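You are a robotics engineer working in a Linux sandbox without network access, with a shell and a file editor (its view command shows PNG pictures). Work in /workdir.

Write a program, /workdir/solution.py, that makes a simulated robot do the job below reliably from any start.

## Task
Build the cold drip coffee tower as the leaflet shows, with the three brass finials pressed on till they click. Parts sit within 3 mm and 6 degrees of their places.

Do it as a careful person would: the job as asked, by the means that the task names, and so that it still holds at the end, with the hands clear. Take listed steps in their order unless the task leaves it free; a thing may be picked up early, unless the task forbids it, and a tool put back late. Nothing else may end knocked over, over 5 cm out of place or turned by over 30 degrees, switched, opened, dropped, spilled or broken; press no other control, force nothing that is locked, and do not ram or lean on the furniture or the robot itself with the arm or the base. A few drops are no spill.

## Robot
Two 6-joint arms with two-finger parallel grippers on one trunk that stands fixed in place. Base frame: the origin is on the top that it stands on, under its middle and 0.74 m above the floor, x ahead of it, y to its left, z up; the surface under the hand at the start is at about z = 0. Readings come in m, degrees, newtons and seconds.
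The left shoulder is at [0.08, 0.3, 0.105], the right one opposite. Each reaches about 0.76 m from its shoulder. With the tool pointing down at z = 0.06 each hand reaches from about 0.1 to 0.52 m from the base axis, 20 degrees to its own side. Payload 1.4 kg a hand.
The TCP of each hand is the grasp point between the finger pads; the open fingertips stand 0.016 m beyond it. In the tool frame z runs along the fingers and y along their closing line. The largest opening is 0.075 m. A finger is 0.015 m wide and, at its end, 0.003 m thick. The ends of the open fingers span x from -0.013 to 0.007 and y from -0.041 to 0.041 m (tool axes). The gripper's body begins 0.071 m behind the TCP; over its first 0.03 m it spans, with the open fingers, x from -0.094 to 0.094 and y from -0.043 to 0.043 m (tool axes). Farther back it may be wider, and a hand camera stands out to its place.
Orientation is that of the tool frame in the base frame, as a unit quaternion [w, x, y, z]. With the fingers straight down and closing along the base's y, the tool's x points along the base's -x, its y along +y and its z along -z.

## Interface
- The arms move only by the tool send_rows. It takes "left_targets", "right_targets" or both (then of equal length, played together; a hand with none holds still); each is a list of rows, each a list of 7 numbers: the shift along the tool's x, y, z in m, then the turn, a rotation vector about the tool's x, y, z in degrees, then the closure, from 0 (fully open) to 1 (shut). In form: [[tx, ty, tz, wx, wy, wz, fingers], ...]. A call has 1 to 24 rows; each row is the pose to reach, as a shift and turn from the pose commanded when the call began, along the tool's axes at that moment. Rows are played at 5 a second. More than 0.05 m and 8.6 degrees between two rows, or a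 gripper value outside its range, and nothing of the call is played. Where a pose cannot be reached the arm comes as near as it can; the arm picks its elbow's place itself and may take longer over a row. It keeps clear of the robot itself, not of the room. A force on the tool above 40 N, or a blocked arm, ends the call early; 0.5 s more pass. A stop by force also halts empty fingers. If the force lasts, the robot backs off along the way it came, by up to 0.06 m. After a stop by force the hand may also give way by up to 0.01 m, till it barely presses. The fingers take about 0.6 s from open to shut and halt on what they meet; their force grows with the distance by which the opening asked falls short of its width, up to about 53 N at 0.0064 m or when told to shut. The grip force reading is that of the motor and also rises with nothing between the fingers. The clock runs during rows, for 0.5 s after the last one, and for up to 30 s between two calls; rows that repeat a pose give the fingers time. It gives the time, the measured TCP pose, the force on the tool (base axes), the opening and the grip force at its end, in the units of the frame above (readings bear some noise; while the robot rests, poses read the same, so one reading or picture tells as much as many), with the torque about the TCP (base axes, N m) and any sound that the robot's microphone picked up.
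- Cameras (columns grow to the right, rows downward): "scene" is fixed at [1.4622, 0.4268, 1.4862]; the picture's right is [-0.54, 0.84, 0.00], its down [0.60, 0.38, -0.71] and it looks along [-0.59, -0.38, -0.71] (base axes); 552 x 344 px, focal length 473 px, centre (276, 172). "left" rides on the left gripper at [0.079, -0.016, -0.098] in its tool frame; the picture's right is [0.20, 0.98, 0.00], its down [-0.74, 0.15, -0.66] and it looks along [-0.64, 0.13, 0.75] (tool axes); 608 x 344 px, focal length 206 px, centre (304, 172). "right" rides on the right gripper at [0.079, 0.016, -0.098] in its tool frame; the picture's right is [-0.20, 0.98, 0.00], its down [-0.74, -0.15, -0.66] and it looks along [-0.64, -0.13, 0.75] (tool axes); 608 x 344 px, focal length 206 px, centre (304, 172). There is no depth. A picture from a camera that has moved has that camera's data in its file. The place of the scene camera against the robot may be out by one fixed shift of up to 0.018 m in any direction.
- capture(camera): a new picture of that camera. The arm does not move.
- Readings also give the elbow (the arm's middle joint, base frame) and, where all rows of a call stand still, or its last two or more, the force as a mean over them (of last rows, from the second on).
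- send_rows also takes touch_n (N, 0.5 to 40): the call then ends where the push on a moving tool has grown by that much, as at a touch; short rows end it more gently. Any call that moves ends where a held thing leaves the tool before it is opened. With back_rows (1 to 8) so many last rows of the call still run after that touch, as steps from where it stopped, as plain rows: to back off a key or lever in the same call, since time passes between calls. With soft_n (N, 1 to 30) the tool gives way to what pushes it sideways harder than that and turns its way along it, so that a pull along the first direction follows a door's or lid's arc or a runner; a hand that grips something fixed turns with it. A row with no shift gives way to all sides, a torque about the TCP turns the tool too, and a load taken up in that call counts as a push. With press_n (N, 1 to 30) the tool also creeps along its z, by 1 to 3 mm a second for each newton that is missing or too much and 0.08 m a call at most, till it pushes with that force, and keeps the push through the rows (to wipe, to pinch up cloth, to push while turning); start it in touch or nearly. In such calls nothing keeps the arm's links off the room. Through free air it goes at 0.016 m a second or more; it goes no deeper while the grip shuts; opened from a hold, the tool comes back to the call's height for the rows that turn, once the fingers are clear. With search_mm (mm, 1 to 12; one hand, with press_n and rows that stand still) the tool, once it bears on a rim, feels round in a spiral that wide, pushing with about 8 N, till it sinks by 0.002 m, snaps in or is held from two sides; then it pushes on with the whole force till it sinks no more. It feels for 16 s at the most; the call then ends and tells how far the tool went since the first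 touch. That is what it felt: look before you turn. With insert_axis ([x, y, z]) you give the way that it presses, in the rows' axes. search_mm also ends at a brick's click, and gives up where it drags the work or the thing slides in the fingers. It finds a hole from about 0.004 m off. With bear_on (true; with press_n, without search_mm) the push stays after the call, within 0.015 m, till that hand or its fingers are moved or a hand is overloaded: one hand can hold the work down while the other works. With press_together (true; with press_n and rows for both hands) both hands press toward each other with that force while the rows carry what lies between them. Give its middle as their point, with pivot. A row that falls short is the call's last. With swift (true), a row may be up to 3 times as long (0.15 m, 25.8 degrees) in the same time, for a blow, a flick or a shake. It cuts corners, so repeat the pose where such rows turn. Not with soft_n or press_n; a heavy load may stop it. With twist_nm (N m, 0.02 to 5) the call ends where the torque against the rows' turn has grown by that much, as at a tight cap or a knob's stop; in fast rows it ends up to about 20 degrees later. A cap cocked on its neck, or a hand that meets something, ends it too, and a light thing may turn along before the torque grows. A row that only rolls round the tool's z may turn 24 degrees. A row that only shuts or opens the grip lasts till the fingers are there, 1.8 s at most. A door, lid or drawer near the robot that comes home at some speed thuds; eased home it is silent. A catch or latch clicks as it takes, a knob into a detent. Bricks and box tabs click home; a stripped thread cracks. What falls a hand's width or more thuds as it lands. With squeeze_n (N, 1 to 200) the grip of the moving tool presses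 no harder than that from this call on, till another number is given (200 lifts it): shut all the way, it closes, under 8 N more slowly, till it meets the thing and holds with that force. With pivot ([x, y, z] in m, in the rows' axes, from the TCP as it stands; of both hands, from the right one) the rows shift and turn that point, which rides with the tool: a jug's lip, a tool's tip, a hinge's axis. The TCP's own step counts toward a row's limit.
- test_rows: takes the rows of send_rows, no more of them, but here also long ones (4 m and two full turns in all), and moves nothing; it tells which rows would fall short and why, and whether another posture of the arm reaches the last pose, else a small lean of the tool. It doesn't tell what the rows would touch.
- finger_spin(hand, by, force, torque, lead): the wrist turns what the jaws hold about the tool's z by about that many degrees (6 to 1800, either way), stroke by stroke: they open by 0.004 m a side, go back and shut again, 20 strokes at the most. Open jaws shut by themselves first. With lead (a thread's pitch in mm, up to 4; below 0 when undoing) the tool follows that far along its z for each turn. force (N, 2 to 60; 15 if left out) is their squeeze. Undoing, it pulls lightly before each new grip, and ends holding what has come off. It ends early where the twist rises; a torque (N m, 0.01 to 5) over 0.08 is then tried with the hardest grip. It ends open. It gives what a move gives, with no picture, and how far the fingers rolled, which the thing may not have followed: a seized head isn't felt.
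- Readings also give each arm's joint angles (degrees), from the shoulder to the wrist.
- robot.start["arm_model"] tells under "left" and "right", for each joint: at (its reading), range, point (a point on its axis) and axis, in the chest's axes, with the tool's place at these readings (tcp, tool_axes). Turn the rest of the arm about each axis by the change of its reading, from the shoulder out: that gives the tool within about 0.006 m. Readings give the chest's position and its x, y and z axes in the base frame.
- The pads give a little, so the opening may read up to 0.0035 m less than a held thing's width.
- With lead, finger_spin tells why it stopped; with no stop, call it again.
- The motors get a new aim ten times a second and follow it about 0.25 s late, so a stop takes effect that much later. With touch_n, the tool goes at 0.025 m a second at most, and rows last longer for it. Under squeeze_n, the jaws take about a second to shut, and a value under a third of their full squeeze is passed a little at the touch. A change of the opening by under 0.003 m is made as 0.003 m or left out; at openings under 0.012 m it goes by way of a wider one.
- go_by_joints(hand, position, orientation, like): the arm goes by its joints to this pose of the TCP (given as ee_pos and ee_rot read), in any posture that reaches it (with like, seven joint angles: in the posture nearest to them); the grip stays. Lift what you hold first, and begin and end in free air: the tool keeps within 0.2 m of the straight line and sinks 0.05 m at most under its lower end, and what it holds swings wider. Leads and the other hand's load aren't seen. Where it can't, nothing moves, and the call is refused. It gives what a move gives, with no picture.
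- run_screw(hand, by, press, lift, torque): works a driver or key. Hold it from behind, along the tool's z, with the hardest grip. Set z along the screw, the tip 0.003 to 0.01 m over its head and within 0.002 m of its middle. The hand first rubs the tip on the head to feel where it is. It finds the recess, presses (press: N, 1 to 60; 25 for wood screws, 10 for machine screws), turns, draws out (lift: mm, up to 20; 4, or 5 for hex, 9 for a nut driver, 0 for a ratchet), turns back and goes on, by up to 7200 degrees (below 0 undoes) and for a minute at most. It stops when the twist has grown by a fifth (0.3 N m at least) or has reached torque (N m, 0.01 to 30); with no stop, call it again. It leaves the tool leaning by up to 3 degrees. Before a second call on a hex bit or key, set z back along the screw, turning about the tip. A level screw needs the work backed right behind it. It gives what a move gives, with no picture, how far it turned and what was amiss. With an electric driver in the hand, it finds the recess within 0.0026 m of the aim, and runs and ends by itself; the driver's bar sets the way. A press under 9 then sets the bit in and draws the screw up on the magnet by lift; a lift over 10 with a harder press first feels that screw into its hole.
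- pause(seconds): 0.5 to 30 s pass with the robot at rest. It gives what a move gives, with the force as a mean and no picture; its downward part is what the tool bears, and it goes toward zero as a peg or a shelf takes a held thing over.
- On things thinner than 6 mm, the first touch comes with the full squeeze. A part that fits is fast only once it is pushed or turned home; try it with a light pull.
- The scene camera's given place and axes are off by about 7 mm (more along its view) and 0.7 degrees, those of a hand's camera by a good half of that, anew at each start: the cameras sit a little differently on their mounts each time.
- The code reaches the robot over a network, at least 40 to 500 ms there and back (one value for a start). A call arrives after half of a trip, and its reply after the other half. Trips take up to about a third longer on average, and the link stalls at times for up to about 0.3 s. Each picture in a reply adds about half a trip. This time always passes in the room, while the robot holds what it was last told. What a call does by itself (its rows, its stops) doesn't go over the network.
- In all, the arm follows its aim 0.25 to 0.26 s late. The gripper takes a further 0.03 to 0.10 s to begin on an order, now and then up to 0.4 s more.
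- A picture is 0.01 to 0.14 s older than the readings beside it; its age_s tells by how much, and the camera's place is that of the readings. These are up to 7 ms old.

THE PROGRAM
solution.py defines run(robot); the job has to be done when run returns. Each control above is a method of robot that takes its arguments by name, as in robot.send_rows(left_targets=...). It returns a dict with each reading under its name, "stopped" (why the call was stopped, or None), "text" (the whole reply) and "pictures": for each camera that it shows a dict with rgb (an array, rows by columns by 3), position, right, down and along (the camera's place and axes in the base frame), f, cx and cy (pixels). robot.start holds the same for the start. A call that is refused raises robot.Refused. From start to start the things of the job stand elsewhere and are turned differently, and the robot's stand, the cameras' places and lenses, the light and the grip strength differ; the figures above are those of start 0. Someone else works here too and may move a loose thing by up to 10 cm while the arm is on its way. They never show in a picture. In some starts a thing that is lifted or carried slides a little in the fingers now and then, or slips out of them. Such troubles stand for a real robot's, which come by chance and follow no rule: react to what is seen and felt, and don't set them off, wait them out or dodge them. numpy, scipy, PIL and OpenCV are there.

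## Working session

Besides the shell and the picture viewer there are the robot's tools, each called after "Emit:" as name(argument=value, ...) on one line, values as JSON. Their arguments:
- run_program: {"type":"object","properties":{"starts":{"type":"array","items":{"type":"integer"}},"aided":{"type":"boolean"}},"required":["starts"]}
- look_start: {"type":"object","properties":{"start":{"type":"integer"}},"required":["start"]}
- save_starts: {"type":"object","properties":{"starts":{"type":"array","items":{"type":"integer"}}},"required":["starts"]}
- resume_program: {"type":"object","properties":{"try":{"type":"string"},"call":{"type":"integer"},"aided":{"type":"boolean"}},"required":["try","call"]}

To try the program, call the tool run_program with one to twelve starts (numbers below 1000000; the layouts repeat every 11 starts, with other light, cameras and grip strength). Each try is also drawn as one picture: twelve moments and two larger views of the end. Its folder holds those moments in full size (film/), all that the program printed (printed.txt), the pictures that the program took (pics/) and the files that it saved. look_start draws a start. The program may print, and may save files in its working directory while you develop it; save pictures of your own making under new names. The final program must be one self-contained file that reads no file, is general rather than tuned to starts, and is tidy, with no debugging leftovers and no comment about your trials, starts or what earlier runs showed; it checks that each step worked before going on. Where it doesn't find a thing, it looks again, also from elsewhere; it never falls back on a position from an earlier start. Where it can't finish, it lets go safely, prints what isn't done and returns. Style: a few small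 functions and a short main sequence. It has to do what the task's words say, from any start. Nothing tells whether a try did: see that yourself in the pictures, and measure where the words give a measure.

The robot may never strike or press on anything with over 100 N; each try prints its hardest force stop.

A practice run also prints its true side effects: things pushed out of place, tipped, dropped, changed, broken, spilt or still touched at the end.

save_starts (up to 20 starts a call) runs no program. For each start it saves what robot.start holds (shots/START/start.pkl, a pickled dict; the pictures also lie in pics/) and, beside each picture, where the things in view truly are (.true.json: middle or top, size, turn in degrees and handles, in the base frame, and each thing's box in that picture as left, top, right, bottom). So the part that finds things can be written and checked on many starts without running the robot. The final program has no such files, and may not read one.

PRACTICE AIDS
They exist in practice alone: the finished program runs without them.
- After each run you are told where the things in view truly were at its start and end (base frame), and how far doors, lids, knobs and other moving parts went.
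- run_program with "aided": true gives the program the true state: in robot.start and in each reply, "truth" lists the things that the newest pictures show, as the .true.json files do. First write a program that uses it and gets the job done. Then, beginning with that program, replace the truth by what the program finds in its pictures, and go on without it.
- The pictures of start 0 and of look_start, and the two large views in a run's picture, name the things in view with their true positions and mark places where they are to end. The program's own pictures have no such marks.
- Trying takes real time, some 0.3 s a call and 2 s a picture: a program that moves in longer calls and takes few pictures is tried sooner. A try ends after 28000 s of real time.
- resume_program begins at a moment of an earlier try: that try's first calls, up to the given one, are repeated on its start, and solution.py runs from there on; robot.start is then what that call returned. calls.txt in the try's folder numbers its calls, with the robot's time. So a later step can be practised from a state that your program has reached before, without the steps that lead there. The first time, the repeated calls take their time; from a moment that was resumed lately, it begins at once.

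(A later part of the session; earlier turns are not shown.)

```bash
cd /workdir; cat src/p8*
```

```text
# ---------------------------------------------------------------- picking

# In millimetres: the grasp's offset from the part's axis, the height of the fingertips on the part,
# the width held and the opening to come and go with; then the tool's tilts to choose from, and how far
# the pads keep back so that a finger in a round hole bears on both its edges.
Grip = collections.namedtuple('Grip', 'offset tips width opening tilts back', defaults=[0])
GRIPS = {
    'base': Grip(-51.6, 19.5, 19, 36, (0, 10)),
    'drip dish': Grip(40, 6.5, 1.5, 22, (10, 20, 0)),
    'carafe': Grip(0, 77, 46, 70, (20, 30, 10)),
    'funnel': Grip(0, 10, 52, 75, (20, 10, 30, 0)),
    'pale post': Grip(0, 100, 18, 38, (25, 32, 40, 50)),
    'shelf': Grip(-37.2, 2, 35.5, 49, (25, 30, 35, 40, 43), 2.2),
    'coffee cylinder': Grip(0, 70, 56, 75, (35, 45, 55)),
    'filter': Grip(0, 50, 12, 24, (36, 40, 44)),
    'spreader': Grip(0, 7, 56, 75, (35, 40, 45)),
    'dark post': Grip(0, 70, 18, 38, (35, 42, 50, 60)),
    'finial': Grip(0, 5, 23.5, 38, (55, 52, 48)),
    'globe': Grip(0, 84, 48, 72, (58, 54, 64)),
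    'lid': Grip(0, 7, 54, 75, (52, 50, 47)),
    'needle': Grip(0, 106, 20, 38, (87, 89)),
}
PAD = 0.009  # from the TCP to the middle of the pads
SLIDE = np.r_[0.0025, 0, 0.0025, 0, 0.06, 0]  # the spread of a slide, in the tool's axes
LIFT = 0.015  # how far the hand and its load keep over a part as they come and go


def grasp(kind, side, tilt):
    """The tool's frame in the part's."""
    grip = GRIPS[kind]
    height = (grip.tips + 7 * np.cos(np.radians(tilt)) + 6.3 * np.sin(np.radians(tilt))) * MM
    return shift(grip.offset * MM, -np.sign(side) * grip.back * MM, height) @ pointing(side, tilt) @ shift(z=-PAD)


def holds(kind, pose):
    """The holds to choose from on a part that stands or lies in this pose, the handiest first.

    On a fallen part the last ones have the hand the other way round, or on a finial's two ends,
    and serve only to lay it down better.
    """
    grip, sides = GRIPS[kind], (90, -90)[:1 + bool(GRIPS[kind].offset)]
    if lean(pose) < 30:
        return [grasp(kind, side, tilt) for tilt in (*grip.tilts, 15, 2) for side in sides]
    ends = [shift(*SHAPES[kind].middle) @ turn('x', side) @ shift(z=-PAD) for side in (90, -90) if kind == 'finial']
    found = [grasp(kind, side, tilt) @ turn('z', roll) for side in sides
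             for roll, tilts in ((0, (55, 62, 70, 80, 85, 90)), (180, (90, 130, 140))) for tilt in tilts]
    return [hold @ shift(z=-0.002) for hold in found + ends]


def clearance(kind, pose):
    """How far the open fingers must rise to be clear of a part in this pose."""
    return (carry(pose, SHAPES[kind].corners) - carry(pose, [[0, 0, GRIPS[kind].tips * MM]]))[:, 2].max() + 0.004


def open_space(scene, arm, kind, *touched):
    """The room as an arm meets it with its fingers opened for a part."""
    return Space(scene, arm, touched, [(jaws(GRIPS[kind].opening * MM), np.eye(4))])


def hover_height(kind):
    """How far a part keeps over its seat's mouth until it is seen not to have slid askew."""
    return LIFT + 0.005 + SHAPES[kind].high @ [0.25, 0, 0.08]


def easiest(space, kind, pose, hold, depth=0.01, mouth=None):
    """How easily a part in this pose is reached with this hold, there and straight above, and in which spin.

    Up to the depth the tool should keep its tilt, and its camera should see the mouth, if there is one.
    """
    heights = np.array([0, depth + 0.004, max(depth + hover_height(kind), clearance(kind, pose) + LIFT)])
    upright = shift(z=heights) @ (pose @ spins(kind))[:, None] @ hold
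    tools = space.arm.relieved(upright, upright)
    tipped = np.degrees(norm((tools - upright)[:, 1, :3, 2], axis=1))
    strain = np.nan_to_num(norm((space.arm.reach(tools[:, 0])[:, 4:] - [90, 0]) / 90, axis=1))
    ease = np.minimum(space.ease(tools), 1.2 - tipped / 5) * (1 - 0.1 * strain)
    if mouth is not None:
        cameras = space.arm.camera_at(tools[:, 1])
        for number in np.flatnonzero(ease > 0):
            seen = (off_centre(cameras[number, None], mouth)[0] < 1.1
                    and space.open_view(cameras[number, :3, 3], mouth, 0.01, space.touched))
            ease[number] *= 1 if seen else 0.7
    return ease.max(), spins(kind)[ease.argmax()]


def easiest_at(scene, seat, hold):
    space = open_space(scene, scene.arms['right'], seat.kind, seat.holder)
    ease, spin = easiest(space, seat.kind, seat.pose, hold, seat.depth, seat.mouth)
    return ease * (abs(hold[2, 1]) < 0.7), spin


def takings(scene, arm, parts, seat):
    """The ways for an arm to take one of the parts, each with its merit, which is small unless it suits the seat."""
    first = seat.kind == 'shelf' and min(parts, key=lambda part: norm(part.pose[:2, 3] - SHOULDER))
    for rank, hold in enumerate(holds(seat.kind, parts[0].pose)):
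        placing = easiest_at(scene, seat, hold)[0] if arm.hand == 'right' else 0
        for part in parts:
            picking, spin = easiest(open_space(scene, arm, part.kind, part, part.parent), part.kind, part.pose, hold)
            ease = min(1.5 * picking, placing) * (1 - 0.04 * rank / (1 + bool(GRIPS[part.kind].offset)))
            if picking > 0:
                yield max(ease, 0) + 0.05 * picking + (part is first and ease > 0.3), arm, part, spin, hold, 180 - lean(hold), picking, placing


def choose(scene, parts, seat):
    """Settles which arm works, and returns the part to take and the hold on it."""
    options = [*takings(scene, scene.arms['right'], parts, seat)]
    if all(option[0] < 0.045 for option in options):
        options += takings(scene, scene.arms['left'], parts, seat)
    if not options:
        parts[0].root.lose()
        raise Trouble(f'there is no way to hold the {seat.kind}')
    _, scene.worker, part, spin, hold, *info = max(options, key=lambda option: option[0])
    say('choose', seat.kind, np.array(info), part.pose[:3, 3], round(lean(part.pose)), *['LEFT'] * (scene.worker.hand == 'left'))
    part.rest = part.rest @ spin
    return part, hold


def follow_slide(scene, views, part):
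    """Tries whether the held part has clearly slid along the jaws' faces, and raises if that has tipped it."""
    before, trials = scene.belief.mean[part.slot].copy(), []
    weights = np.sqrt([len(view.contour(part)[0]) + 1 for view in views])
    for angle in (None, 0, -9, 9, -18, 18, -27, 27):
        with scene.belief.trial():
            if angle is not None:
                scene.belief.mean[part.slot][4] += np.radians(angle)
                part.loosen(SLIDE)
            shares = np.nan_to_num([view.fit(part, need=0.3) for view in views], nan=0.5)
            twist = scene.belief.mean[part.slot] - before
        tipped = abs(twist[4]) > np.radians(7)
        handicap = (1 + tipped) * (angle is not None) / norm(weights)
        trials.append((np.average(shares, weights=weights) - handicap, twist, tipped))
        if angle is None and shares.min() > 0.68:
            break
    merit, twist, tipped = max(trials, key=lambda trial: trial[0])
    say('slide?', np.round([trial[0] for trial in trials], 2), np.degrees(twist[4]).round(1)) if merit > trials[0][0] or tipped else None
    if merit > 0.35 and (tipped or merit > trials[0][0]):
        scene.belief.mean[part.slot] += twist
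        part.loosen(SLIDE)
        if tipped:
            raise Trouble(f'the {part.kind} has slid in the fingers')


def observe(scene, thing, arms=(), need=0.45, part=None):
    """Takes pictures and fits a thing, then the part in or just out of the hand, then whatever else is near.

    The plainest piece of what the thing is built into goes first, so that the rest is sought close by. The working
    hand's camera judges the part's distance poorly, so that is left to the other as far as it looks from the side.
    Returns the best share found of the outline of each thing in sight.
    """
    worker, views, shares = scene.worker, [look(scene, arm) for arm in arms or [scene.worker]], {}
    near = [other for other in scene.things
            if other.known and other is not part and norm(other.pose[:3, 3] - thing.pose[:3, 3]) < 0.22]
    pile, leaders = [other for other in near if other.root is thing.root], {}

    def fit(view, other, need):
        share = view.fit(other, need)
        if share >= shares.get(other, 0):
            shares[other] = share
        DEV.setdefault('shares', {})[view.arm.hand, other] = share  # DEV

    for view in views:
        view.fit(view.arm.fingers)
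        leaders[view] = max(pile, key=lambda other: (view.contour(other)[3] != GLASS).sum())
        for other in dict.fromkeys([leaders[view], thing]):
            fit(view, other, need if other in (thing, thing.root) else 0.55)
        if view.arm is not worker:
            view.fit(worker.fingers, need=0.6)
    if worker.load and len(views) > 1:
        follow_slide(scene, views, worker.load)
    for view in views:
        if part:
            own, other = (unit(part.middle - arm.camera.pose[:3, 3]) for arm in (worker, view.arm))
            part.loosen_along(0.002 * own * (1 - (own @ other) ** 2) * (len(view.contour(part)[0]) >= 5))
            fit(view, part, 0.35)
        for other in near:
            if other not in (leaders[view], thing):
                fit(view, other, 0.65)
    return shares


def take_hold(scene, part, hold):
    """Brings the open fingers down round a part, checking on the way that it is there, and shuts them."""
    arm, grip, top = scene.worker, GRIPS[part.kind], clearance(part.kind, part.pose)
    above = shift(z=top + LIFT) @ part.pose @ hold
    set_jaws(scene, arm, grip.opening * MM)
    travel(scene, arm, arm.reach(arm.relieved(above, above)))
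    part.root.loosen(spread(5, 0, 0, 2.5) if part.root.kind == 'rack' else spread(2, 0, 0, 1))
    sure = 0.3 if scene.failures > 3 else 0.4 if part.hints or part.root.hints or part.kind == 'needle' else 0.52
    for heights, need in (((top + LIFT, top / 2 + 0.003), sure), ((top / 2, 0), 0.25)):
        part.loosen(spread(1.5 if part.root is part else 0.7, 0, 0, 0))
        shares = observe(scene, part, need=max(need, 0.4))
        say('pick', np.round([shares.get(part.root, np.nan), shares.get(part, np.nan)], 2), (to_twist(inv(part.pose) @ arm.pose @ inv(hold)) * 1000).round(1))
        if shares.get(part, 1) < need or part.root.kind == 'rack' and shares.get(part.root, 1) < 0.35:
            (part if part.built or shares.get(part.root, 0) > 0.5 else part.root).lose()
            raise Trouble(f'the {part.kind} is not where it was')
        for height, within in zip(heights, (0.005, 0.0012 + heights[1] / 4)):
            rest = settle(scene, arm, arm.fingers, shift(z=height) @ part.pose @ hold, within)
            if rest > within + 0.006:
                raise Trouble(f'the hand does not get to the {part.kind}')
    if rest > within:
        push(scene, arm, part.middle, np.zeros(3))
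    set_jaws(scene, arm, 0)
    say('closed', arm.opening, (to_twist(inv(part.pose) @ arm.pose @ inv(hold)) * 1000).round(1))
    if abs(arm.opening - grip.width * MM) > min(0.005, grip.width * MM * 0.3 + 0.0025) or arm.opening < 0.0008:
        let_go(scene, part)
        part.lose()
        raise Trouble(f'the fingers have missed the {part.kind}')


def let_go(scene, part):
    """Opens the fingers and lifts them clear of the part."""
    arm = scene.worker
    arm.load = None
    set_jaws(scene, arm, GRIPS[part.kind].opening * MM)
    settle(scene, arm, arm.fingers, shift(z=clearance(part.kind, part.pose) + LIFT) @ arm.pose, 0.004, 0.006)


def withdraw(scene):
    """Lifts the working hand straight up until its load, or else its fingers, are clear of everything."""
    arm, rises = scene.worker, np.arange(0.01, 0.125, 0.004)
    thing = arm.load or arm.fingers
    clear = scene.gap(thing, shift(z=rises) @ thing.pose) > 0.008
    goal = shift(z=rises[clear.argmax()] + 0.01) @ arm.pose
    glide(scene, arm, arm.relieved(goal, goal), 0.004)


def draw_out(scene, needle):
    """Rights the needle in its narrow hole and lifts it. While it binds and holds the hand back, rocks it."""
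    arm, (x, y, z) = scene.worker, needle.pose[:3, 3]
    upright = turn('z', np.degrees(np.arctan2(needle.pose[1, 0], needle.pose[0, 0])))
    settle(scene, arm, needle, shift(x, y, z) @ upright, 0.001)
    glide(scene, arm, shift(z=0.035) @ arm.pose, 0.004)
    for heading in range(0, 420, 60):
        say('rise', round(1000 * (needle.pose[2, 3] - z), 1), round(lean(needle.pose), 1), arm.reply['right_ft_force'])
        if needle.pose[2, 3] > z + 0.02:
            return
        rocked = shift(x, y, needle.pose[2, 3]) @ turn('z', heading) @ turn('x', 3.5) @ turn('z', -heading) @ upright
        glide(scene, arm, rocked @ inv(needle.pose) @ arm.pose, 0.003)
    settle(scene, arm, needle, shift(x, y, z) @ upright, 0.002)
    let_go(scene, needle)
    needle.lose()
    raise Trouble('the needle does not come out of its hole')


def pick(scene, part, hold):
    """Lifts a part. The jaws centre it between them and leave it as it is along their faces."""
    arm, pad = scene.worker, shift(z=PAD)
    take_hold(scene, part, hold)
    off = to_twist(inv(arm.pose @ pad) @ part.pose @ hold @ pad) * [1, 0, 1, 0, 1, 0]
    arm.load, arm.width, part.hints = part, arm.opening, [part.pose]
    pivot = arm.pose @ pad
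    part.put(arm.fingers, pivot @ from_twist(off) @ inv(hold @ pad), spread(1.5, 1.5, 1.5, 1.5), pivot)
    if part.kind == 'needle' and lean(part.pose) < 15:
        draw_out(scene, part)
    withdraw(scene)
    shares = observe(scene, part)
    say('lifted', arm.opening, round(shares.get(part, -1), 2), (scene.belief.mean[part.slot] * 1000).round(1))


def free_place(scene, part, seat):
    """A free place to lay the held part, where it lay or among the others; if possible one that suits its seat."""
    space, builder = (open_space(scene, arm, part.kind) for arm in (scene.worker, scene.arms['right']))
    hold, options = inv(part.pose) @ scene.worker.pose, []
    spots = np.r_[RANDOM.dirichlet([0.5] * 3, 300)[:, None] @ RANDOM.choice(scene.ground, (300, 3)),
                  RANDOM.normal(part.hints[0][:2, 3], 0.005, (60, 1, 2))][:, 0]
    for rest in rests(part.kind):
        wanted = [other for other in holds(part.kind, rest)
                  if seat.holder.known and easiest_at(scene, seat, other)[0] > 0.1]
        poses = shift(*spots.T) @ turn('z', RANDOM.uniform(0, 360, len(spots))) @ rest
        gaps = np.minimum(scene.gap(part, poses), RANDOM.uniform(0.025, 0.026, len(spots)))
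        for number in np.argsort(-gaps)[:min(200 // len(rests(part.kind)), sum(gaps > 0.008))]:
            ease, spin = easiest(space, part.kind, shift(z=0.006) @ poses[number], hold)
            if ease > 0.2:
                onward = max([easiest(builder, part.kind, poses[number], other)[0] for other in wanted], default=0)
                options.append((min(ease, 0.7) + 2 * np.clip(onward, 0, 0.9) + 20 * gaps[number] - lean(rest) / 360,
                                poses[number] @ spin))
    if not options:
        raise Trouble(f'there is no place to lay the {part.kind}')
    say('free place', len(options), max(options, key=lambda option: option[0])[0])
    return max(options, key=lambda option: option[0])[1]


def set_down(scene, seat):
    """Lays the held part on a free place on the table."""
    arm, part = scene.worker, scene.worker.load
    pose = free_place(scene, part, seat)
    above = shift(z=hover_height(part.kind)) @ pose
    travel(scene, arm, arm.reach(arm.relieved(above @ inv(part.pose) @ arm.pose, above)))
    observe(scene, part)
    settle(scene, arm, part, shift(z=0.006) @ pose, 0.003)
    glide(scene, arm, shift(z=-0.011) @ arm.pose, 0.003)
    push(scene, arm, part.middle, np.zeros(3))
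    part.put(scene.belief, pose, spread(6, 0, 0, 5), shift(*part.middle))
    let_go(scene, part)
    shares = observe(scene, part)
    say('laid', shares.get(part), part.pose[:3, 3], lean(part.pose))


# ---------------------------------------------------------------- placing

PECKS = [0, 0, *(0.0016 * np.exp(2j * np.pi * np.arange(5) / 5)), *(0.003 * np.exp(2j * np.pi * np.arange(0.5, 6) / 6))]


def misfit(part, seat):
    """The part's foot in the seat's frame."""
    return (inv(seat.pose) @ part.pose)[:3, 3]


def watch(scene, part, seat, spin, across):
    """Brings the left camera, if it can, to where it sees the seat's mouth and is out of the right arm's way."""
    arm, watcher, expected = scene.worker, scene.arms['left'], []
    if watcher.opening > 0.02:
        set_jaws(scene, watcher, 0.012)
    for height in (0, max(clearance(part.kind, seat.pose) + LIFT, seat.depth + hover_height(part.kind))):
        tool = shift(z=height) @ seat.pose @ spin @ inv(part.pose) @ arm.pose
        real = arm.physical(arm.reach(arm.relieved(tool, tool)))
        expected += arm.bodies(real, [(jaws(GRIPS[part.kind].opening * MM), np.eye(4))])[1:]
    space, distance = Space(scene, watcher, expected=expected), min(0.14 + part.shape.radius, 0.19)
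    with contextlib.suppress(Unreachable):
        posture = viewpoint(space, seat.mouth, distance, 28, across, part.shape.high[0] + 0.01, [part, seat.holder])
        travel(scene, watcher, posture)


def inspect(scene, part, seat, tag=''):
    """Looks at a part and its holder with both hands' cameras."""
    DEV['shares'] = {}  # DEV
    shares, right = observe(scene, seat.holder, scene.arms.values(), part=part), scene.worker
    rel = adjoint(inv(shift(*seat.mouth))) @ (part.jacobian - seat.holder.jacobian)
    say(tag, np.round([DEV['shares'].get((h, t), np.nan) for h in MIRROR for t in (seat.holder, part)], 2), (misfit(part, seat) * 1000).round(1), round(lean(inv(seat.pose) @ part.pose), 1), 'sd', (1000 * np.sqrt(np.diag(rel @ scene.belief.cov @ rel.T))[:3]).round(1), 'lag', (right.command - right.joints).round(1))
    return shares


def doubt(part, seat):
    """The level direction in which the part's foot is least surely known against its seat, times that spread."""
    effect = (adjoint(inv(shift(*part.pose[:3, 3]))) @ (part.jacobian - seat.holder.jacobian))[:2]
    variance, axes = np.linalg.eigh(effect @ part.belief.cov @ effect.T)
    return axes[:, 1] * np.sqrt(variance[1])


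def check_bearers(scene, part, seat, shares):
    """Raises unless all that is to bear the part has been seen. What is gone from the tower is to be built anew."""
    holder = seat.holder
    borne = [thing for thing in scene.things if thing.built and thing.parent is holder]
    gone = [post for post in borne if part.kind == 'shelf' and 'post' in post.kind and shares.get(post, 1) < 0.25]
    if shares.get(holder, 0) < 0.35 + 0.12 * holder.unseen:
        holder.loosen(spread(2, 1, 1, 1))
        if max([share for thing, share in shares.items() if thing.built], default=1) < 0.45:
            holder.root.lose()
        elif not borne and holder is not holder.root:
            holder.unseen += 1
        if holder.unseen < 2 or not holder.known:
            raise Trouble(f'the {holder.kind} is not where it was')
        gone = [holder]
    if gone:
        set_down(scene, seat)
        for thing in gone:
            thing.built, thing.unseen = None, 0
            thing.lose()
        raise Trouble(f'a {gone[0].kind} is gone from the tower')
    holder.unseen = 0


def hover(scene, part, seat, spin):
    """Carries the part over its seat and measures both afresh, since either may have shifted on the way."""
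    arm, above = scene.worker, seat.pose @ shift(z=seat.depth + hover_height(part.kind)) @ spin
    travel(scene, arm, arm.reach(arm.relieved(above @ inv(part.pose) @ arm.pose, above)))
    watch(scene, part, seat, spin, seat.mouth - arm.camera.pose[:3, 3])
    part.loosen(spread(2.5, 2.5, 2, 2))
    part.loosen_along(0.004 * part.pose[:3, 2] * ('post' in part.kind))
    for thing in scene.things:
        if thing.built and thing.known:
            thing.loosen(spread(0.3, 0.1, 0.1, 0.2))
    check_bearers(scene, part, seat, inspect(scene, part, seat, 'hover'))


def lower(scene, part, seat, aim):
    """Lowers the part into its seat, a deep one in stages; returns whether it got there."""
    arm = scene.worker
    for height in [*np.arange(seat.depth - 0.011, 0.01, -0.03), 0]:
        goal = seat.pose @ shift(z=height - 0.0015) @ aim
        glide(scene, arm, arm.relieved(goal @ inv(part.pose) @ arm.pose, goal), 0.003)
        part.loosen(spread(0.5, 0.5, 0.5, 0.5))
        seat.holder.loosen(spread(1.5 if seat.holder.kind == 'carafe' else 0.3, 0, 0, 0))
        inspect(scene, part, seat, 'down')
        if not seat.holds(part, height):
            return False
    return True


def insert(scene, part, seat, spin):
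    """Lines the part up over its seat and lowers it; where it lands on the rim, tries again a little to one side."""
    arm, drift = scene.worker, np.zeros(2)
    for attempt, peck in enumerate(PECKS):
        aim = shift(*np.array([peck.real, peck.imag]) - drift) @ spin
        if attempt == 1:
            watch(scene, part, seat, spin, seat.mouth - scene.arms['left'].camera.pose[:3, 3])
        for _ in range(3):
            settle(scene, arm, part, seat.pose @ shift(z=seat.depth + 0.004) @ aim, 0.0008)
            shares = inspect(scene, part, seat, 'near')
            if norm(doubt(part, seat)) > 0.0011:
                watch(scene, part, seat, spin, doubt(part, seat))
                shares = inspect(scene, part, seat, 'near2')
            if norm(misfit(part, seat)[:2] - aim[:2, 3]) < 0.0009 or shares.get(part, 1) < 0.3:
                break
        if shares.get(part, 1) < 0.3:
            break
        start = misfit(part, seat)[:2]
        if lower(scene, part, seat, aim):
            return
        drift += (np.clip(misfit(part, seat)[:2] - start, -0.003, 0.003) - drift) / 2
        push(scene, arm, part.pose[:3, 3], np.zeros(3))
        settle(scene, arm, part, shift(z=0.005) @ part.pose, 0.002)
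    withdraw(scene)
    set_down(scene, seat)
    part.lose()
    raise Trouble(f'the {part.kind} does not go in')


def centre(scene, part, seat):
    """Shifts the carafe, which has play in its dish, onto the tower's axis: by its neck or by the funnel in it."""
    arm, stack = scene.worker, [part] + [seat.holder] * (part.kind == 'funnel')
    for _ in range(6):
        off = seat.holder.root.pose[:2, 3] - np.mean([thing.pose[:2, 3] for thing in stack], axis=0)
        say('centre', (off * 1000).round(1))
        if norm(off) < 0.001:
            break
        glide(scene, arm, shift(*off) @ arm.pose)
        stack[-1].loosen(spread(1, 0, 0.3, 0))
        inspect(scene, part, seat, 'centred')


def release(scene, part, seat):
    """Lets go of a part in its seat and makes sure that it stays down and upright."""
    part.put(seat.holder, seat.pose, spread(1.2, 2, 1.5, 1))
    let_go(scene, part)
    if inspect(scene, part, seat, 'after').get(part, 0) < 0.45:
        part.lose()
    if not part.known or not seat.holds(part, 0.001) or lean(part.pose) > 5:
        raise Trouble(f'the {part.kind} is not in its place')
    if part.kind != 'finial':
        scene.belief.measure(np.eye(len(scene.belief.mean))[part.slot][2:5] * [[1], [0.06], [0.06]],
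                             -scene.belief.mean[part.slot][2:5] * [1, 0.06, 0.06], 0.0005)


def place(scene, part, seat):
    """Puts the held part in its seat. If the hold does not allow it, lays it down to be taken anew."""
    ease, spin = easiest_at(scene, seat, inv(part.pose) @ scene.worker.pose)
    if ease <= 0 or scene.worker.hand == 'left':
        set_down(scene, seat)
        raise Trouble(f'the {part.kind} needs another hold')
    hover(scene, part, seat, spin)
    insert(scene, part, seat, spin)
    if part.kind in ('carafe', 'funnel'):
        centre(scene, part, seat)
    release(scene, part, seat)


def pressing_hold(scene, part):
    """The hold on a seated finial that leaves the wrist the most room to press."""
    arm, space, options = scene.worker, open_space(scene, scene.worker, part.kind, part, part.parent), []
    for tilt, spin in itertools.product(range(50, 76, 5), turn('z', np.arange(0, 360, 5))):
        tool = part.pose @ spin @ grasp(part.kind, 0, tilt)
        joints = arm.reach(tool)
        if arm.headroom(joints).min() > 5:
            give = yielding(arm, joints, part.pose[:3, 3], [0, 0, -1])[3]
            force = (LIMITS[1, 3] - arm.reading_for(joints)[3]) / give
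            ease = space.ease(np.array([[tool, shift(z=clearance(part.kind, part.pose) + LIFT) @ tool]]))[0]
            if ease > 0:
                merit = min(force / 24, 1) + 0.4 * min(ease, 0.7) - 0.001 * (tilt + abs(joints[4] - 90))
                options.append((merit, inv(part.pose) @ tool, tilt, force, ease))
    if not options:
        raise Trouble('there is no way to press the finial')
    say('pressing', np.array(max(options, key=lambda option: option[0])[2:]))
    return max(options, key=lambda option: option[0])[1]


def press_home(scene, part):
    """Takes a seated finial anew and presses it straight down, harder and harder, until it clicks."""
    arm, clicks = scene.worker, scene.clicks
    if not part.known:
        raise Trouble('the finial is not on its post')
    take_hold(scene, part, pressing_hold(scene, part))
    for force in (5, 10, 14, 17, 20, 23, 26):
        reply = push(scene, arm, part.pose[:3, 3], [0, 0, -force])
        say('press', force, reply['right_ft_force'], (arm.pose[:3, 3] * 1000).round(1), arm.command.round(1), (arm.command - arm.joints).round(1))
        if scene.clicks > clicks:
            break
    for force in (force / 2, 2, 0):
        push(scene, arm, part.pose[:3, 3], [0, 0, -force])
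    let_go(scene, part)
    if scene.clicks == clicks:
        raise Trouble('the finial has not clicked')
```

```bash
cd /workdir; cat src/p3* src/p5* 
```

```text
# ---------------------------------------------------------------- what is believed

class Belief:
    """Mean and covariance of everything that is estimated. As a parent of things it stands for the room."""

    def __init__(self, size=250):
        self.mean, self.cov, self.used = np.zeros(size), np.zeros((size, size)), 0
        self.pose, self.jacobian = np.eye(4), np.zeros((6, size))

    def claim(self, sigma):
        slot = slice(self.used, self.used + len(sigma))
        self.used = slot.stop
        self.forget(slot, sigma)
        return slot

    def forget(self, slot, sigma, keep=0.0):
        """Keeps a share of the entries' values and lets them relax toward the given spread."""
        keep = keep + np.zeros(len(sigma))
        self.mean[slot] *= keep
        self.cov[slot] *= keep[:, None]
        self.cov[:, slot] *= keep
        self.loosen(slot, sigma * np.sqrt(1 - keep ** 2))

    def loosen(self, slot, sigma):
        self.cov[slot, slot] += np.diag(np.square(sigma))

    @contextlib.contextmanager
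    def trial(self):
        """What is learnt within is dropped afterwards."""
        mean, cov = self.mean.copy(), self.cov.copy()
        yield
        self.mean, self.cov = mean, cov

    def measure(self, effect, miss, sigma):
        gain = self.cov @ effect.T @ inv(effect @ self.cov @ effect.T + np.eye(len(miss)) * sigma ** 2)
        self.mean, self.cov = self.mean + gain @ miss, self.cov - gain @ effect @ self.cov


class Thing:
    """A rigid thing that rides on its parent, off by an estimated twist. It has no parent until it is found."""

    def __init__(self, belief, kind, stocked=None):
        self.belief, self.kind, self.shape = belief, kind, SHAPES.get(kind)
        self.slot, self.parent, self.built = belief.claim(np.zeros(6)), None, None
        self.hints = []  # poses that it has had before it was taken or lost
        self.stocked = stocked  # its place in the rack, if it has one
        self.unseen = 0  # how many times running it has not been seen where it should bear a part

    def put(self, parent, pose, sigma, pivot=None):
        """Starts the estimate afresh. The spread is taken about the pivot, an upright frame by default."""
        pivot = shift(*pose[:3, 3]) if pivot is None else pivot
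        self.parent, self.pivot, self.rest = parent, inv(parent.pose) @ pivot, inv(pivot) @ pose
        self.belief.forget(self.slot, sigma)

    def loosen(self, sigma):
        self.belief.loosen(self.slot, sigma)

    def loosen_along(self, step):
        step = np.r_[step @ (self.parent.pose @ self.pivot)[:3, :3], 0, 0, 0]
        self.belief.cov[self.slot, self.slot] += np.outer(step, step)

    def lose(self):
        self.hints, self.parent = [self.pose] + self.hints[-1:], None

    @property
    def root(self):
        return self.parent.root if isinstance(self.parent, Thing) else self

    @property
    def known(self):
        return self.root.parent is not None

    @property
    def anchor(self):
        return self.parent.pose @ self.pivot @ from_twist(self.belief.mean[self.slot])

    @property
    def pose(self):
        """Where it is or, while it is lost, where it was last."""
        return self.anchor @ self.rest if self.parent else self.hints[0]

    @property
    def middle(self):
        return carry(self.pose, self.shape.middle[None])[0]

    @property
    def jacobian(self):
        """The thing's twist about the origin for a change in each entry of the belief."""
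        jacobian, axes = self.parent.jacobian.copy(), self.parent.pose @ self.pivot
        axes[:3, 3] = self.anchor[:3, 3]
        jacobian[:, self.slot] = adjoint(axes)
        return jacobian


class Mast:
    """The bearer of the fixed camera."""
    RANGE = 3.0

    def __init__(self, belief, picture):
        self.camera, self.lens, self.table_colour = Thing(belief, 'camera'), belief.claim([0.009, 1.0, 1.0]), None
        pose = np.r_[np.transpose([picture[key] for key in ('right', 'down', 'along', 'position')]), [[0, 0, 0, 1]]]
        self.camera.put(belief, pose, spread(11, 11, 0.5, 0.5))


class Arm:
    """An arm whose tool is truly off its readings: as if each joint had a fixed error, a sag and some play,
    and the stand were shifted so as to make up for these in the starting posture."""
    RANGE = 0.45  # up to here its camera is trusted in a search
    OFFSET = np.array([0, 0, 0.5, 2.5, 0, 0])
    FIXED = np.r_[0.5, 0.8, 1.0, 2.8, 0.8, 1.6,  0, 0.1, 0.2, 0.5, 1.0, 0.1,  0, 0.3, 0, 0.1, 0.5, 0.3]
    PLAY = np.array([0.35, 0.3, 0.25, 0.3, 0.45, 0.45])
    MOUNT = shift(0.079, 0.016, -0.098) @ turn('z', 101.54) @ turn('x', -41.03)

    def __init__(self, belief, hand, reply):
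        self.belief, self.hand, self.joints, self.cached = belief, hand, None, (None, None)
        self.errors = belief.claim(np.r_[self.FIXED, self.PLAY])
        self.stand = belief.claim(spread(20, 12, 0.6, 0))
        self.lens = belief.claim([0.009, 1.0, 1.0])
        self.camera, self.fingers = Thing(belief, 'camera'), Thing(belief, 'fingers')
        self.read(reply)
        belief.measure((adjoint(shift(*-self.pose[:3, 3])) @ self.jacobian)[:3],
                       (forward(hand, self.joints)[6] - self.pose)[:3, 3], 0.002)
        self.camera.put(self, self.pose @ MIRROR[hand] @ self.MOUNT @ np.diag([MIRROR[hand][1, 1], 1, 1, 1]),
                        spread(3.5, 3.5, 0.4, 0.4))
        self.fingers.put(self, self.pose, np.zeros(6))
        self.command, self.closure, self.way = self.joints, 0.0, np.zeros(6)
        self.adrift = False  # whether a stop has changed the command since it was last given outright
        self.table_colour, self.load = None, None

    def read(self, reply):
        joints = np.array(reply[self.hand + '_joint angles'])[[0, 1, 3, 4, 5, 6]]
        if self.joints is not None:
            travel = abs(joints - self.joints)
            self.belief.forget(slice(self.errors.stop - 6, self.errors.stop), self.PLAY,
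                               np.exp(-travel / 8 - 0.06 * (travel.max() > 0.15)))
        self.joints, self.opening = joints, reply[self.hand + '_opening']
        self.reply = reply  # DEV
        self.terms, self.fingers.shape = self.error_terms(joints), jaws(round(self.opening, 4))

    def loosen(self, times):
        self.belief.loosen(self.errors, times * 0.1 * np.r_[self.FIXED, self.PLAY])
        self.belief.loosen(self.stand, times * spread(1, 0.6, 0.06, 0.03))

    def error_terms(self, joints):
        load = gravity_torques(self.hand, joints)
        return np.hstack([np.diag(term) for term in (np.ones(6), load, np.tanh(load / 0.1), np.ones(6))])

    def reading_for(self, joints):
        """What the joints will read when they truly stand at these angles."""
        terms = self.error_terms(joints - self.true_joints + self.joints)
        terms[:, -6:] *= np.exp(-abs(joints - self.true_joints) / 8)
        return joints - self.OFFSET - terms @ self.belief.mean[self.errors]

    @property
    def true_joints(self):
        return self.joints + self.OFFSET + self.terms @ self.belief.mean[self.errors]

    @property
    def base(self):
        return shift(0.005, 0, -0.002) @ turn('y', -0.6) @ from_twist(self.belief.mean[self.stand])

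    def frames(self, joints):
        base = self.base
        return [base @ frame for frame in forward(self.hand, joints)]

    def reach(self, tool):
        """True joint angles for a tool frame or a stack of them; NaN where there are none."""
        return inverse(self.hand, inv(self.base) @ tool)

    def headroom(self, joints):
        """How many degrees each joint of true postures keeps from its limits, both as read and as it really stands."""
        readings, real = joints - self.true_joints + self.joints, self.physical(joints)
        room = [readings - LIMITS[0], LIMITS[1] - readings, real - LIMITS[0] + 2, LIMITS[1] + 2 - real]
        return np.nan_to_num(np.min(room, axis=0), nan=-90)

    def relieved(self, tools, pivots):
        """Tool frames, tipped up and swung about pivot frames as far as the reach or the wrist's limits demand."""
        side = MIRROR[self.hand][1, 1]
        for _ in range(5):
            joints = self.reach(tools)
            room, pitch = self.headroom(joints), joints[..., 3]
            tip = np.maximum(2.5 - room[..., 3], 0) * (pitch > 0) + 5 * np.isnan(pitch)
            swing = np.nan_to_num(np.maximum(6.5 - room[..., 4], 0) * np.sign(joints[..., 4] - 90))
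            about = shift(*np.moveaxis(pivots[..., :3, 3], -1, 0)) @ turn('z', side * joints[..., 0])
            tools = about @ turn('z', 0.3 * side * swing) @ turn('y', -0.55 * tip) @ inv(about) @ tools
        return tools

    @property
    def links(self):
        key = np.r_[self.true_joints, self.belief.mean[self.stand]].tobytes()
        if key != self.cached[0]:
            self.cached = key, self.frames(self.true_joints)
        return self.cached[1]

    @property
    def pose(self):
        return self.links[-1]

    @property
    def jacobian(self):
        jacobian = self.belief.jacobian.copy()
        jacobian[:, self.errors] = np.radians(joint_twists(self.hand, self.links)) @ self.terms
        jacobian[:, self.stand] = np.eye(6)
        return jacobian

    def physical(self, joints):
        """The angles that the links really take, on the unshifted stand, to bring the tool where it is believed."""
        real = inverse(self.hand, self.frames(joints)[6])
        return np.where((abs(real - joints) < 45).all(-1, keepdims=True), real, joints)

    def bodies(self, real, carried=()):
        """Shapes and frames of the links at their real angles, and of things that ride on the tool."""
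        frames = forward(self.hand, real)
        return ([(shape, frames[number] @ MIRROR[self.hand]) for number, shape in LINKS]
                + [(shape, frames[6] @ grip) for shape, grip in carried])

    def camera_at(self, tools):
        return tools @ inv(self.pose) @ self.camera.pose


# ---------------------------------------------------------------- planning

KEEP_OUT = 0.032  # the arms refuse to come closer than this to the robot's other parts
LEVER = np.array([7, 7, 6, 4, 3, 2]) * MM  # about how far a degree of each joint moves the hand
# What stands on the table, in groups that are sought together; and what stands in the rack, and where.
INVENTORY = [['base', 'shelf', 'shelf'], ['rack', 'leaflet'], ['drip dish', 'funnel', 'filter', 'spreader', 'lid'],
             ['carafe', 'coffee cylinder', 'globe']]
STOCK = [(kind, shift(x, y, z))
         for kind, y, z in (('dark post', 0, 0.022), ('pale post', 0.05, 0.008), ('finial', -0.05, 0.022))
         for x in (-0.026, 0.024, 0.074)] + [('needle', shift(-0.074, 0, 0.004))]


class Scene:
    def __init__(self, robot):
        self.robot, self.reply, self.belief, self.site = robot, robot.start, Belief(), None
        self.ground = []  # places that are known to be on the table
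        self.clicks = self.knocks = self.failures = 0
        self.arms = {hand: Arm(self.belief, hand, robot.start) for hand in MIRROR}
        self.worker = self.arms['right']  # the left arm works only to fetch what this one cannot get at
        self.mast = Mast(self.belief, robot.start['pictures']['scene'])
        self.safe_height = 0.27  # above all that may stand where it is not believed to
        self.things = [Thing(self.belief, kind) for kinds in INVENTORY for kind in kinds]
        rack, = self.every('rack')
        rack.put(self.belief, np.eye(4), np.zeros(6))
        for kind, offset in STOCK:
            self.things.append(Thing(self.belief, kind, offset))
            self.things[-1].put(rack, offset, spread(1.5, 1, 1, 0))
        rack.parent = None

    def stand_as(self, reply):
        for arm in self.arms.values():
            arm.read(reply)

    def every(self, *kinds):
        return [thing for thing in self.things if thing.kind in kinds]

    def gap(self, thing, poses):
        """How far a thing would keep from all others in a pose, or in each of a stack of them."""
        return np.min([other.shape.distance(carry(inv(other.pose) @ poses, thing.shape.dots)).min(-1)
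                       for other in self.things if other.known and other is not thing], axis=0)

    def solids(self):
        """Owner, shape and pose of all that is known to stand in the room."""
        solids = [(thing, thing.shape, thing.pose) for thing in self.things if thing.known]
        for arm in self.arms.values():
            solids += [(arm, shape, pose) for shape, pose in arm.bodies(arm.physical(arm.true_joints))]
            solids += [(arm, STAND, MIRROR[arm.hand]), (arm.fingers, arm.fingers.shape, arm.pose)]
        return solids + [(None, POLE, np.eye(4))]


class Space:
    """The room as one arm meets it. What its tool carries may come as close as it likes to the things touched.

    What rides on a lost thing is avoided where it was last. After repeated failures the ease is scattered,
    so that another way gets its turn.
    """

    def __init__(self, scene, arm, touched=(), carried=None, expected=()):
        held = [(thing.shape, inv(arm.pose) @ thing.pose) for thing in (arm.fingers, arm.load) if thing]
        astray = [thing for thing in scene.things if not thing.known and thing.parent and thing.root.hints]
        self.arm, self.carried, self.safe_height = arm, carried or held, 0.2 if astray else scene.safe_height
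        solids = [solid for solid in scene.solids() if solid[0] not in (arm, arm.fingers, arm.load or arm)]
        solids += [(thing, thing.shape, thing.pose) for thing in astray]
        solids += [(None, shape, pose) for shape, pose in expected]
        self.owners, self.touched, self.scatter = [solid[0] for solid in solids], touched, 0.4 * (scene.failures > 1)
        self.obstacles = [(shape, inv(pose)) for _, shape, pose in solids]
        self.balls = np.array([[*carry(pose, shape.middle[None])[0], shape.radius] for _, shape, pose in solids])
        self.robot = np.array([owner not in scene.things for owner in self.owners])
        self.untouched = np.array([owner not in touched for owner in self.owners])

    def nearest(self, shape, pose, gap, which, more=()):
        """Lowers the gap, for a stack of poses of a shape, to its distance from some of the obstacles."""
        middle = carry(pose, shape.middle[None])
        near = (norm(middle - self.balls[:, :3], axis=2) < self.balls[:, 3] + shape.radius + gap[:, None]).any(0)
        for solid, into in [*itertools.compress(self.obstacles, near & which), *more]:
            close = solid.box_distance(carry(into, middle)[:, 0]) < shape.radius + np.maximum(gap, 0)
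            if close.any():
                dots = carry((into @ pose)[close], shape.dots)
                gap[close] = np.minimum(gap[close], solid.distance(dots, np.maximum(gap[close, None], 1e-6)).min(1))
        return gap

    def gaps(self, joints):
        """For a stack of postures: the gap to the nearest thing (0.03 at most), and that to the table.

        The wrist also keeps away from the shoulder's axis, where the arm would swing round.
        """
        arm, real = self.arm, self.arm.physical(joints)
        bodies = arm.bodies(real, self.carried)
        gap = np.minimum(np.minimum(overhang(real), overhang(joints)) - 0.025, 0.03)
        for shape, pose in arm.bodies(real - arm.true_joints + arm.joints, self.carried):
            gap = self.nearest(shape, pose, gap + KEEP_OUT, self.robot) - KEEP_OUT
        own = [(STAND, MIRROR[arm.hand]), (bodies[0][0], inv(bodies[0][1]))]
        for number, (shape, pose) in enumerate(bodies):
            avoided = ~self.robot & (self.untouched | (number < len(LINKS)))
            gap = self.nearest(shape, pose, gap, avoided, own * (number > 1))
        return gap, np.min([carry(pose, shape.corners)[..., 2].min(1) for shape, pose in bodies[1:]], axis=0)

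    def ease(self, tools):
        """How easily rows of tool frames are reached: 1 or more is ample, below 0 is impossible."""
        joints = self.arm.reach(tools)
        ease = np.fmin(self.arm.headroom(joints).min(-1) / 2.5, (overhang(joints) - 0.02) / 0.06).min(1)
        if (ease > 0).any():
            gap, height = self.gaps(joints[ease > 0].reshape(-1, 6))
            least = np.minimum(gap, np.where(height > 0.001, np.inf, height - 0.001)).reshape(-1, tools.shape[1]).min(1)
            ease[ease > 0] = np.minimum(ease[ease > 0], least / 0.015)
        return (np.minimum(ease, 1) + 0.1 * np.minimum(ease, 2)) * RANDOM.uniform(1 - self.scatter, 1, len(ease))

    def open_view(self, eye, target, spare, unless=()):
        """Whether nothing but the things named stands between the eye and what lies within spare of the target."""
        line = np.linspace(eye, target + unit(eye - target) * spare, 40)
        near = (norm(line[:, None] - self.balls[:, :3], axis=2) < self.balls[:, 3]).any(0)
        near &= [owner not in unless for owner in self.owners]
        return all(solid.distance(carry(into, line)).min() > 0.004
                   for solid, into in itertools.compress(self.obstacles, near))


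def off_centre(cameras, target):
    """How far a point lies from the part of the picture that the fingers leave free; 1 is that part's border."""
    right, down, ahead = np.einsum('ni,nij->jn', unit(target - cameras[:, :3, 3]), cameras[:, :3, :3])
    return np.hypot(right / 0.75, (down + 0.33) / 0.28) + 9 * (ahead < 0)


def between(start, end, step):
    return np.linspace(start, end, 2 + int(norm((end - start) * LEVER) / step))


def route(space, start, goal):
    """Postures to pass through, well clear of things and, away from the ends, above all loose parts."""
    ends = np.array([start, goal])
    (end_gaps, end_heights), end_places = space.gaps(ends), space.arm.frames(ends)[6][:, :2, 3]

    def free_part(line):
        gap, height = space.gaps(line)
        away = norm((line[:, None] - ends) * LEVER, axis=2)
        aside = norm(space.arm.frames(line)[6][:, None, :2, 3] - end_places, axis=2)
        free = ((gap > np.minimum(0.027 * care, (end_gaps + 0.2 * care * away).min(1) - 0.001))
                & (height > np.minimum(space.safe_height, (end_heights + 0.7 * care * aside).min(1) - 0.003)))
        return line[:len(line) if free.all() else free.argmin()]

    def passable(first, last):
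        line = between(first, last, 0.015)
        return len(free_part(line[1::4])) == len(line[1::4]) and len(free_part(line)) == len(line)

    for care in (1, 0.6, 0.3):
        path = [start, goal] if passable(start, goal) else grow_trees(free_part, ends)
        if path:
            break
    else:
        raise Unreachable('no free way for the arm')
    for _ in range(40 * (len(path) > 2)):
        first, last = np.sort(RANDOM.choice(len(path) - 1, 2, replace=len(path) < 3))
        cut = [path[i] + (path[i + 1] - path[i]) * np.clip(RANDOM.uniform(-0.4, 1.4), 0, 1) for i in (first, last)]
        if first < last and passable(*cut):
            path = path[:first + 1] + cut + path[last + 1:]
            path = path[:1] + [joints for before, joints in zip(path, path[1:]) if norm(joints - before) > 1e-6]
    return path


def grow_trees(free_part, ends):
    """Grows a random tree from each end until the two meet; each node is the path that leads to it."""
    low = np.maximum(ends.min(0) - [35, 50, 60, 40, 25, 25], LIMITS[0] + 8)
    high = np.minimum(ends.max(0) + [35, 15, 25, 30, 25, 25], LIMITS[1] - 5)
    trees = [[[ends[0]]], [[ends[1]]]]
    for attempt in range(250):
        aim = RANDOM.uniform(low, high)
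        for side, length in ((attempt % 2, 12), (1 - attempt % 2, None)):
            nearest = min(trees[side], key=lambda path: norm((path[-1] - aim) * LEVER))
            line = between(nearest[-1], aim, 0.015)[1:]
            reached = free_part(line[:length])
            if not len(reached):
                break
            trees[side].append(nearest + [reached[-1]])
            if length is None and len(reached) == len(line):
                return trees[0][-1] + trees[1][-1][-2::-1]
            aim = reached[-1]
    return None


def viewpoint(space, target, distance, slope, across=None, spare=0.05, unless=()):
    """A posture from which the camera sees the target from about that far and at about that slope.

    The line of sight is square to the direction across, if one is given.
    """
    arm, found = space.arm, []
    low, high = np.array([[-120, -70, 25, -70, 28, -105], [150 if arm.hand == 'right' else 105, 70, 155, 84, 152, 105]])

    def seeing(joints):
        tools = arm.frames(joints)[6]
        cameras = arm.camera_at(tools)
        sight, astray = target - cameras[:, :3, 3], off_centre(cameras, target)
        cost = (2 * abs(np.log(norm(sight, axis=1) / distance)) + astray ** 2
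                + abs(np.degrees(np.arcsin(-unit(sight)[:, 2])) - slope) / 25
                + 0.6 * norm((joints - arm.true_joints) * LEVER, axis=1))
        if across is not None:
            cost += 1.5 * (unit(sight[:, :2]) @ unit(across[:2])) ** 2
        usable = (astray < 0.9) & (np.minimum(tools[:, 2, 3], cameras[:, 2, 3] - 0.02) > space.safe_height)
        order = np.argsort(cost)
        order = order[usable[order]]
        for first in range(0, min(len(order), 900), 60):
            some = order[first:first + 60]
            gap, height = space.gaps(joints[some])
            for index in some[(gap >= 0.025) & (height > space.safe_height) & (arm.headroom(joints[some]).min(1) > 1)]:
                if space.open_view(cameras[index, :3, 3], target, spare, unless):
                    yield joints[index]

    for scatter in (None, 14, 9, 5):
        trials = (RANDOM.choice(found, 4000) + RANDOM.normal(0, scatter, (4000, 6)) if found
                  else RANDOM.uniform(low, high, (30000, 6)))
        found = list(itertools.islice(seeing(np.clip([*found, *trials], low, high)), 12))
    if not found:
        raise Unreachable('no place to look from')
    return found[0]
```

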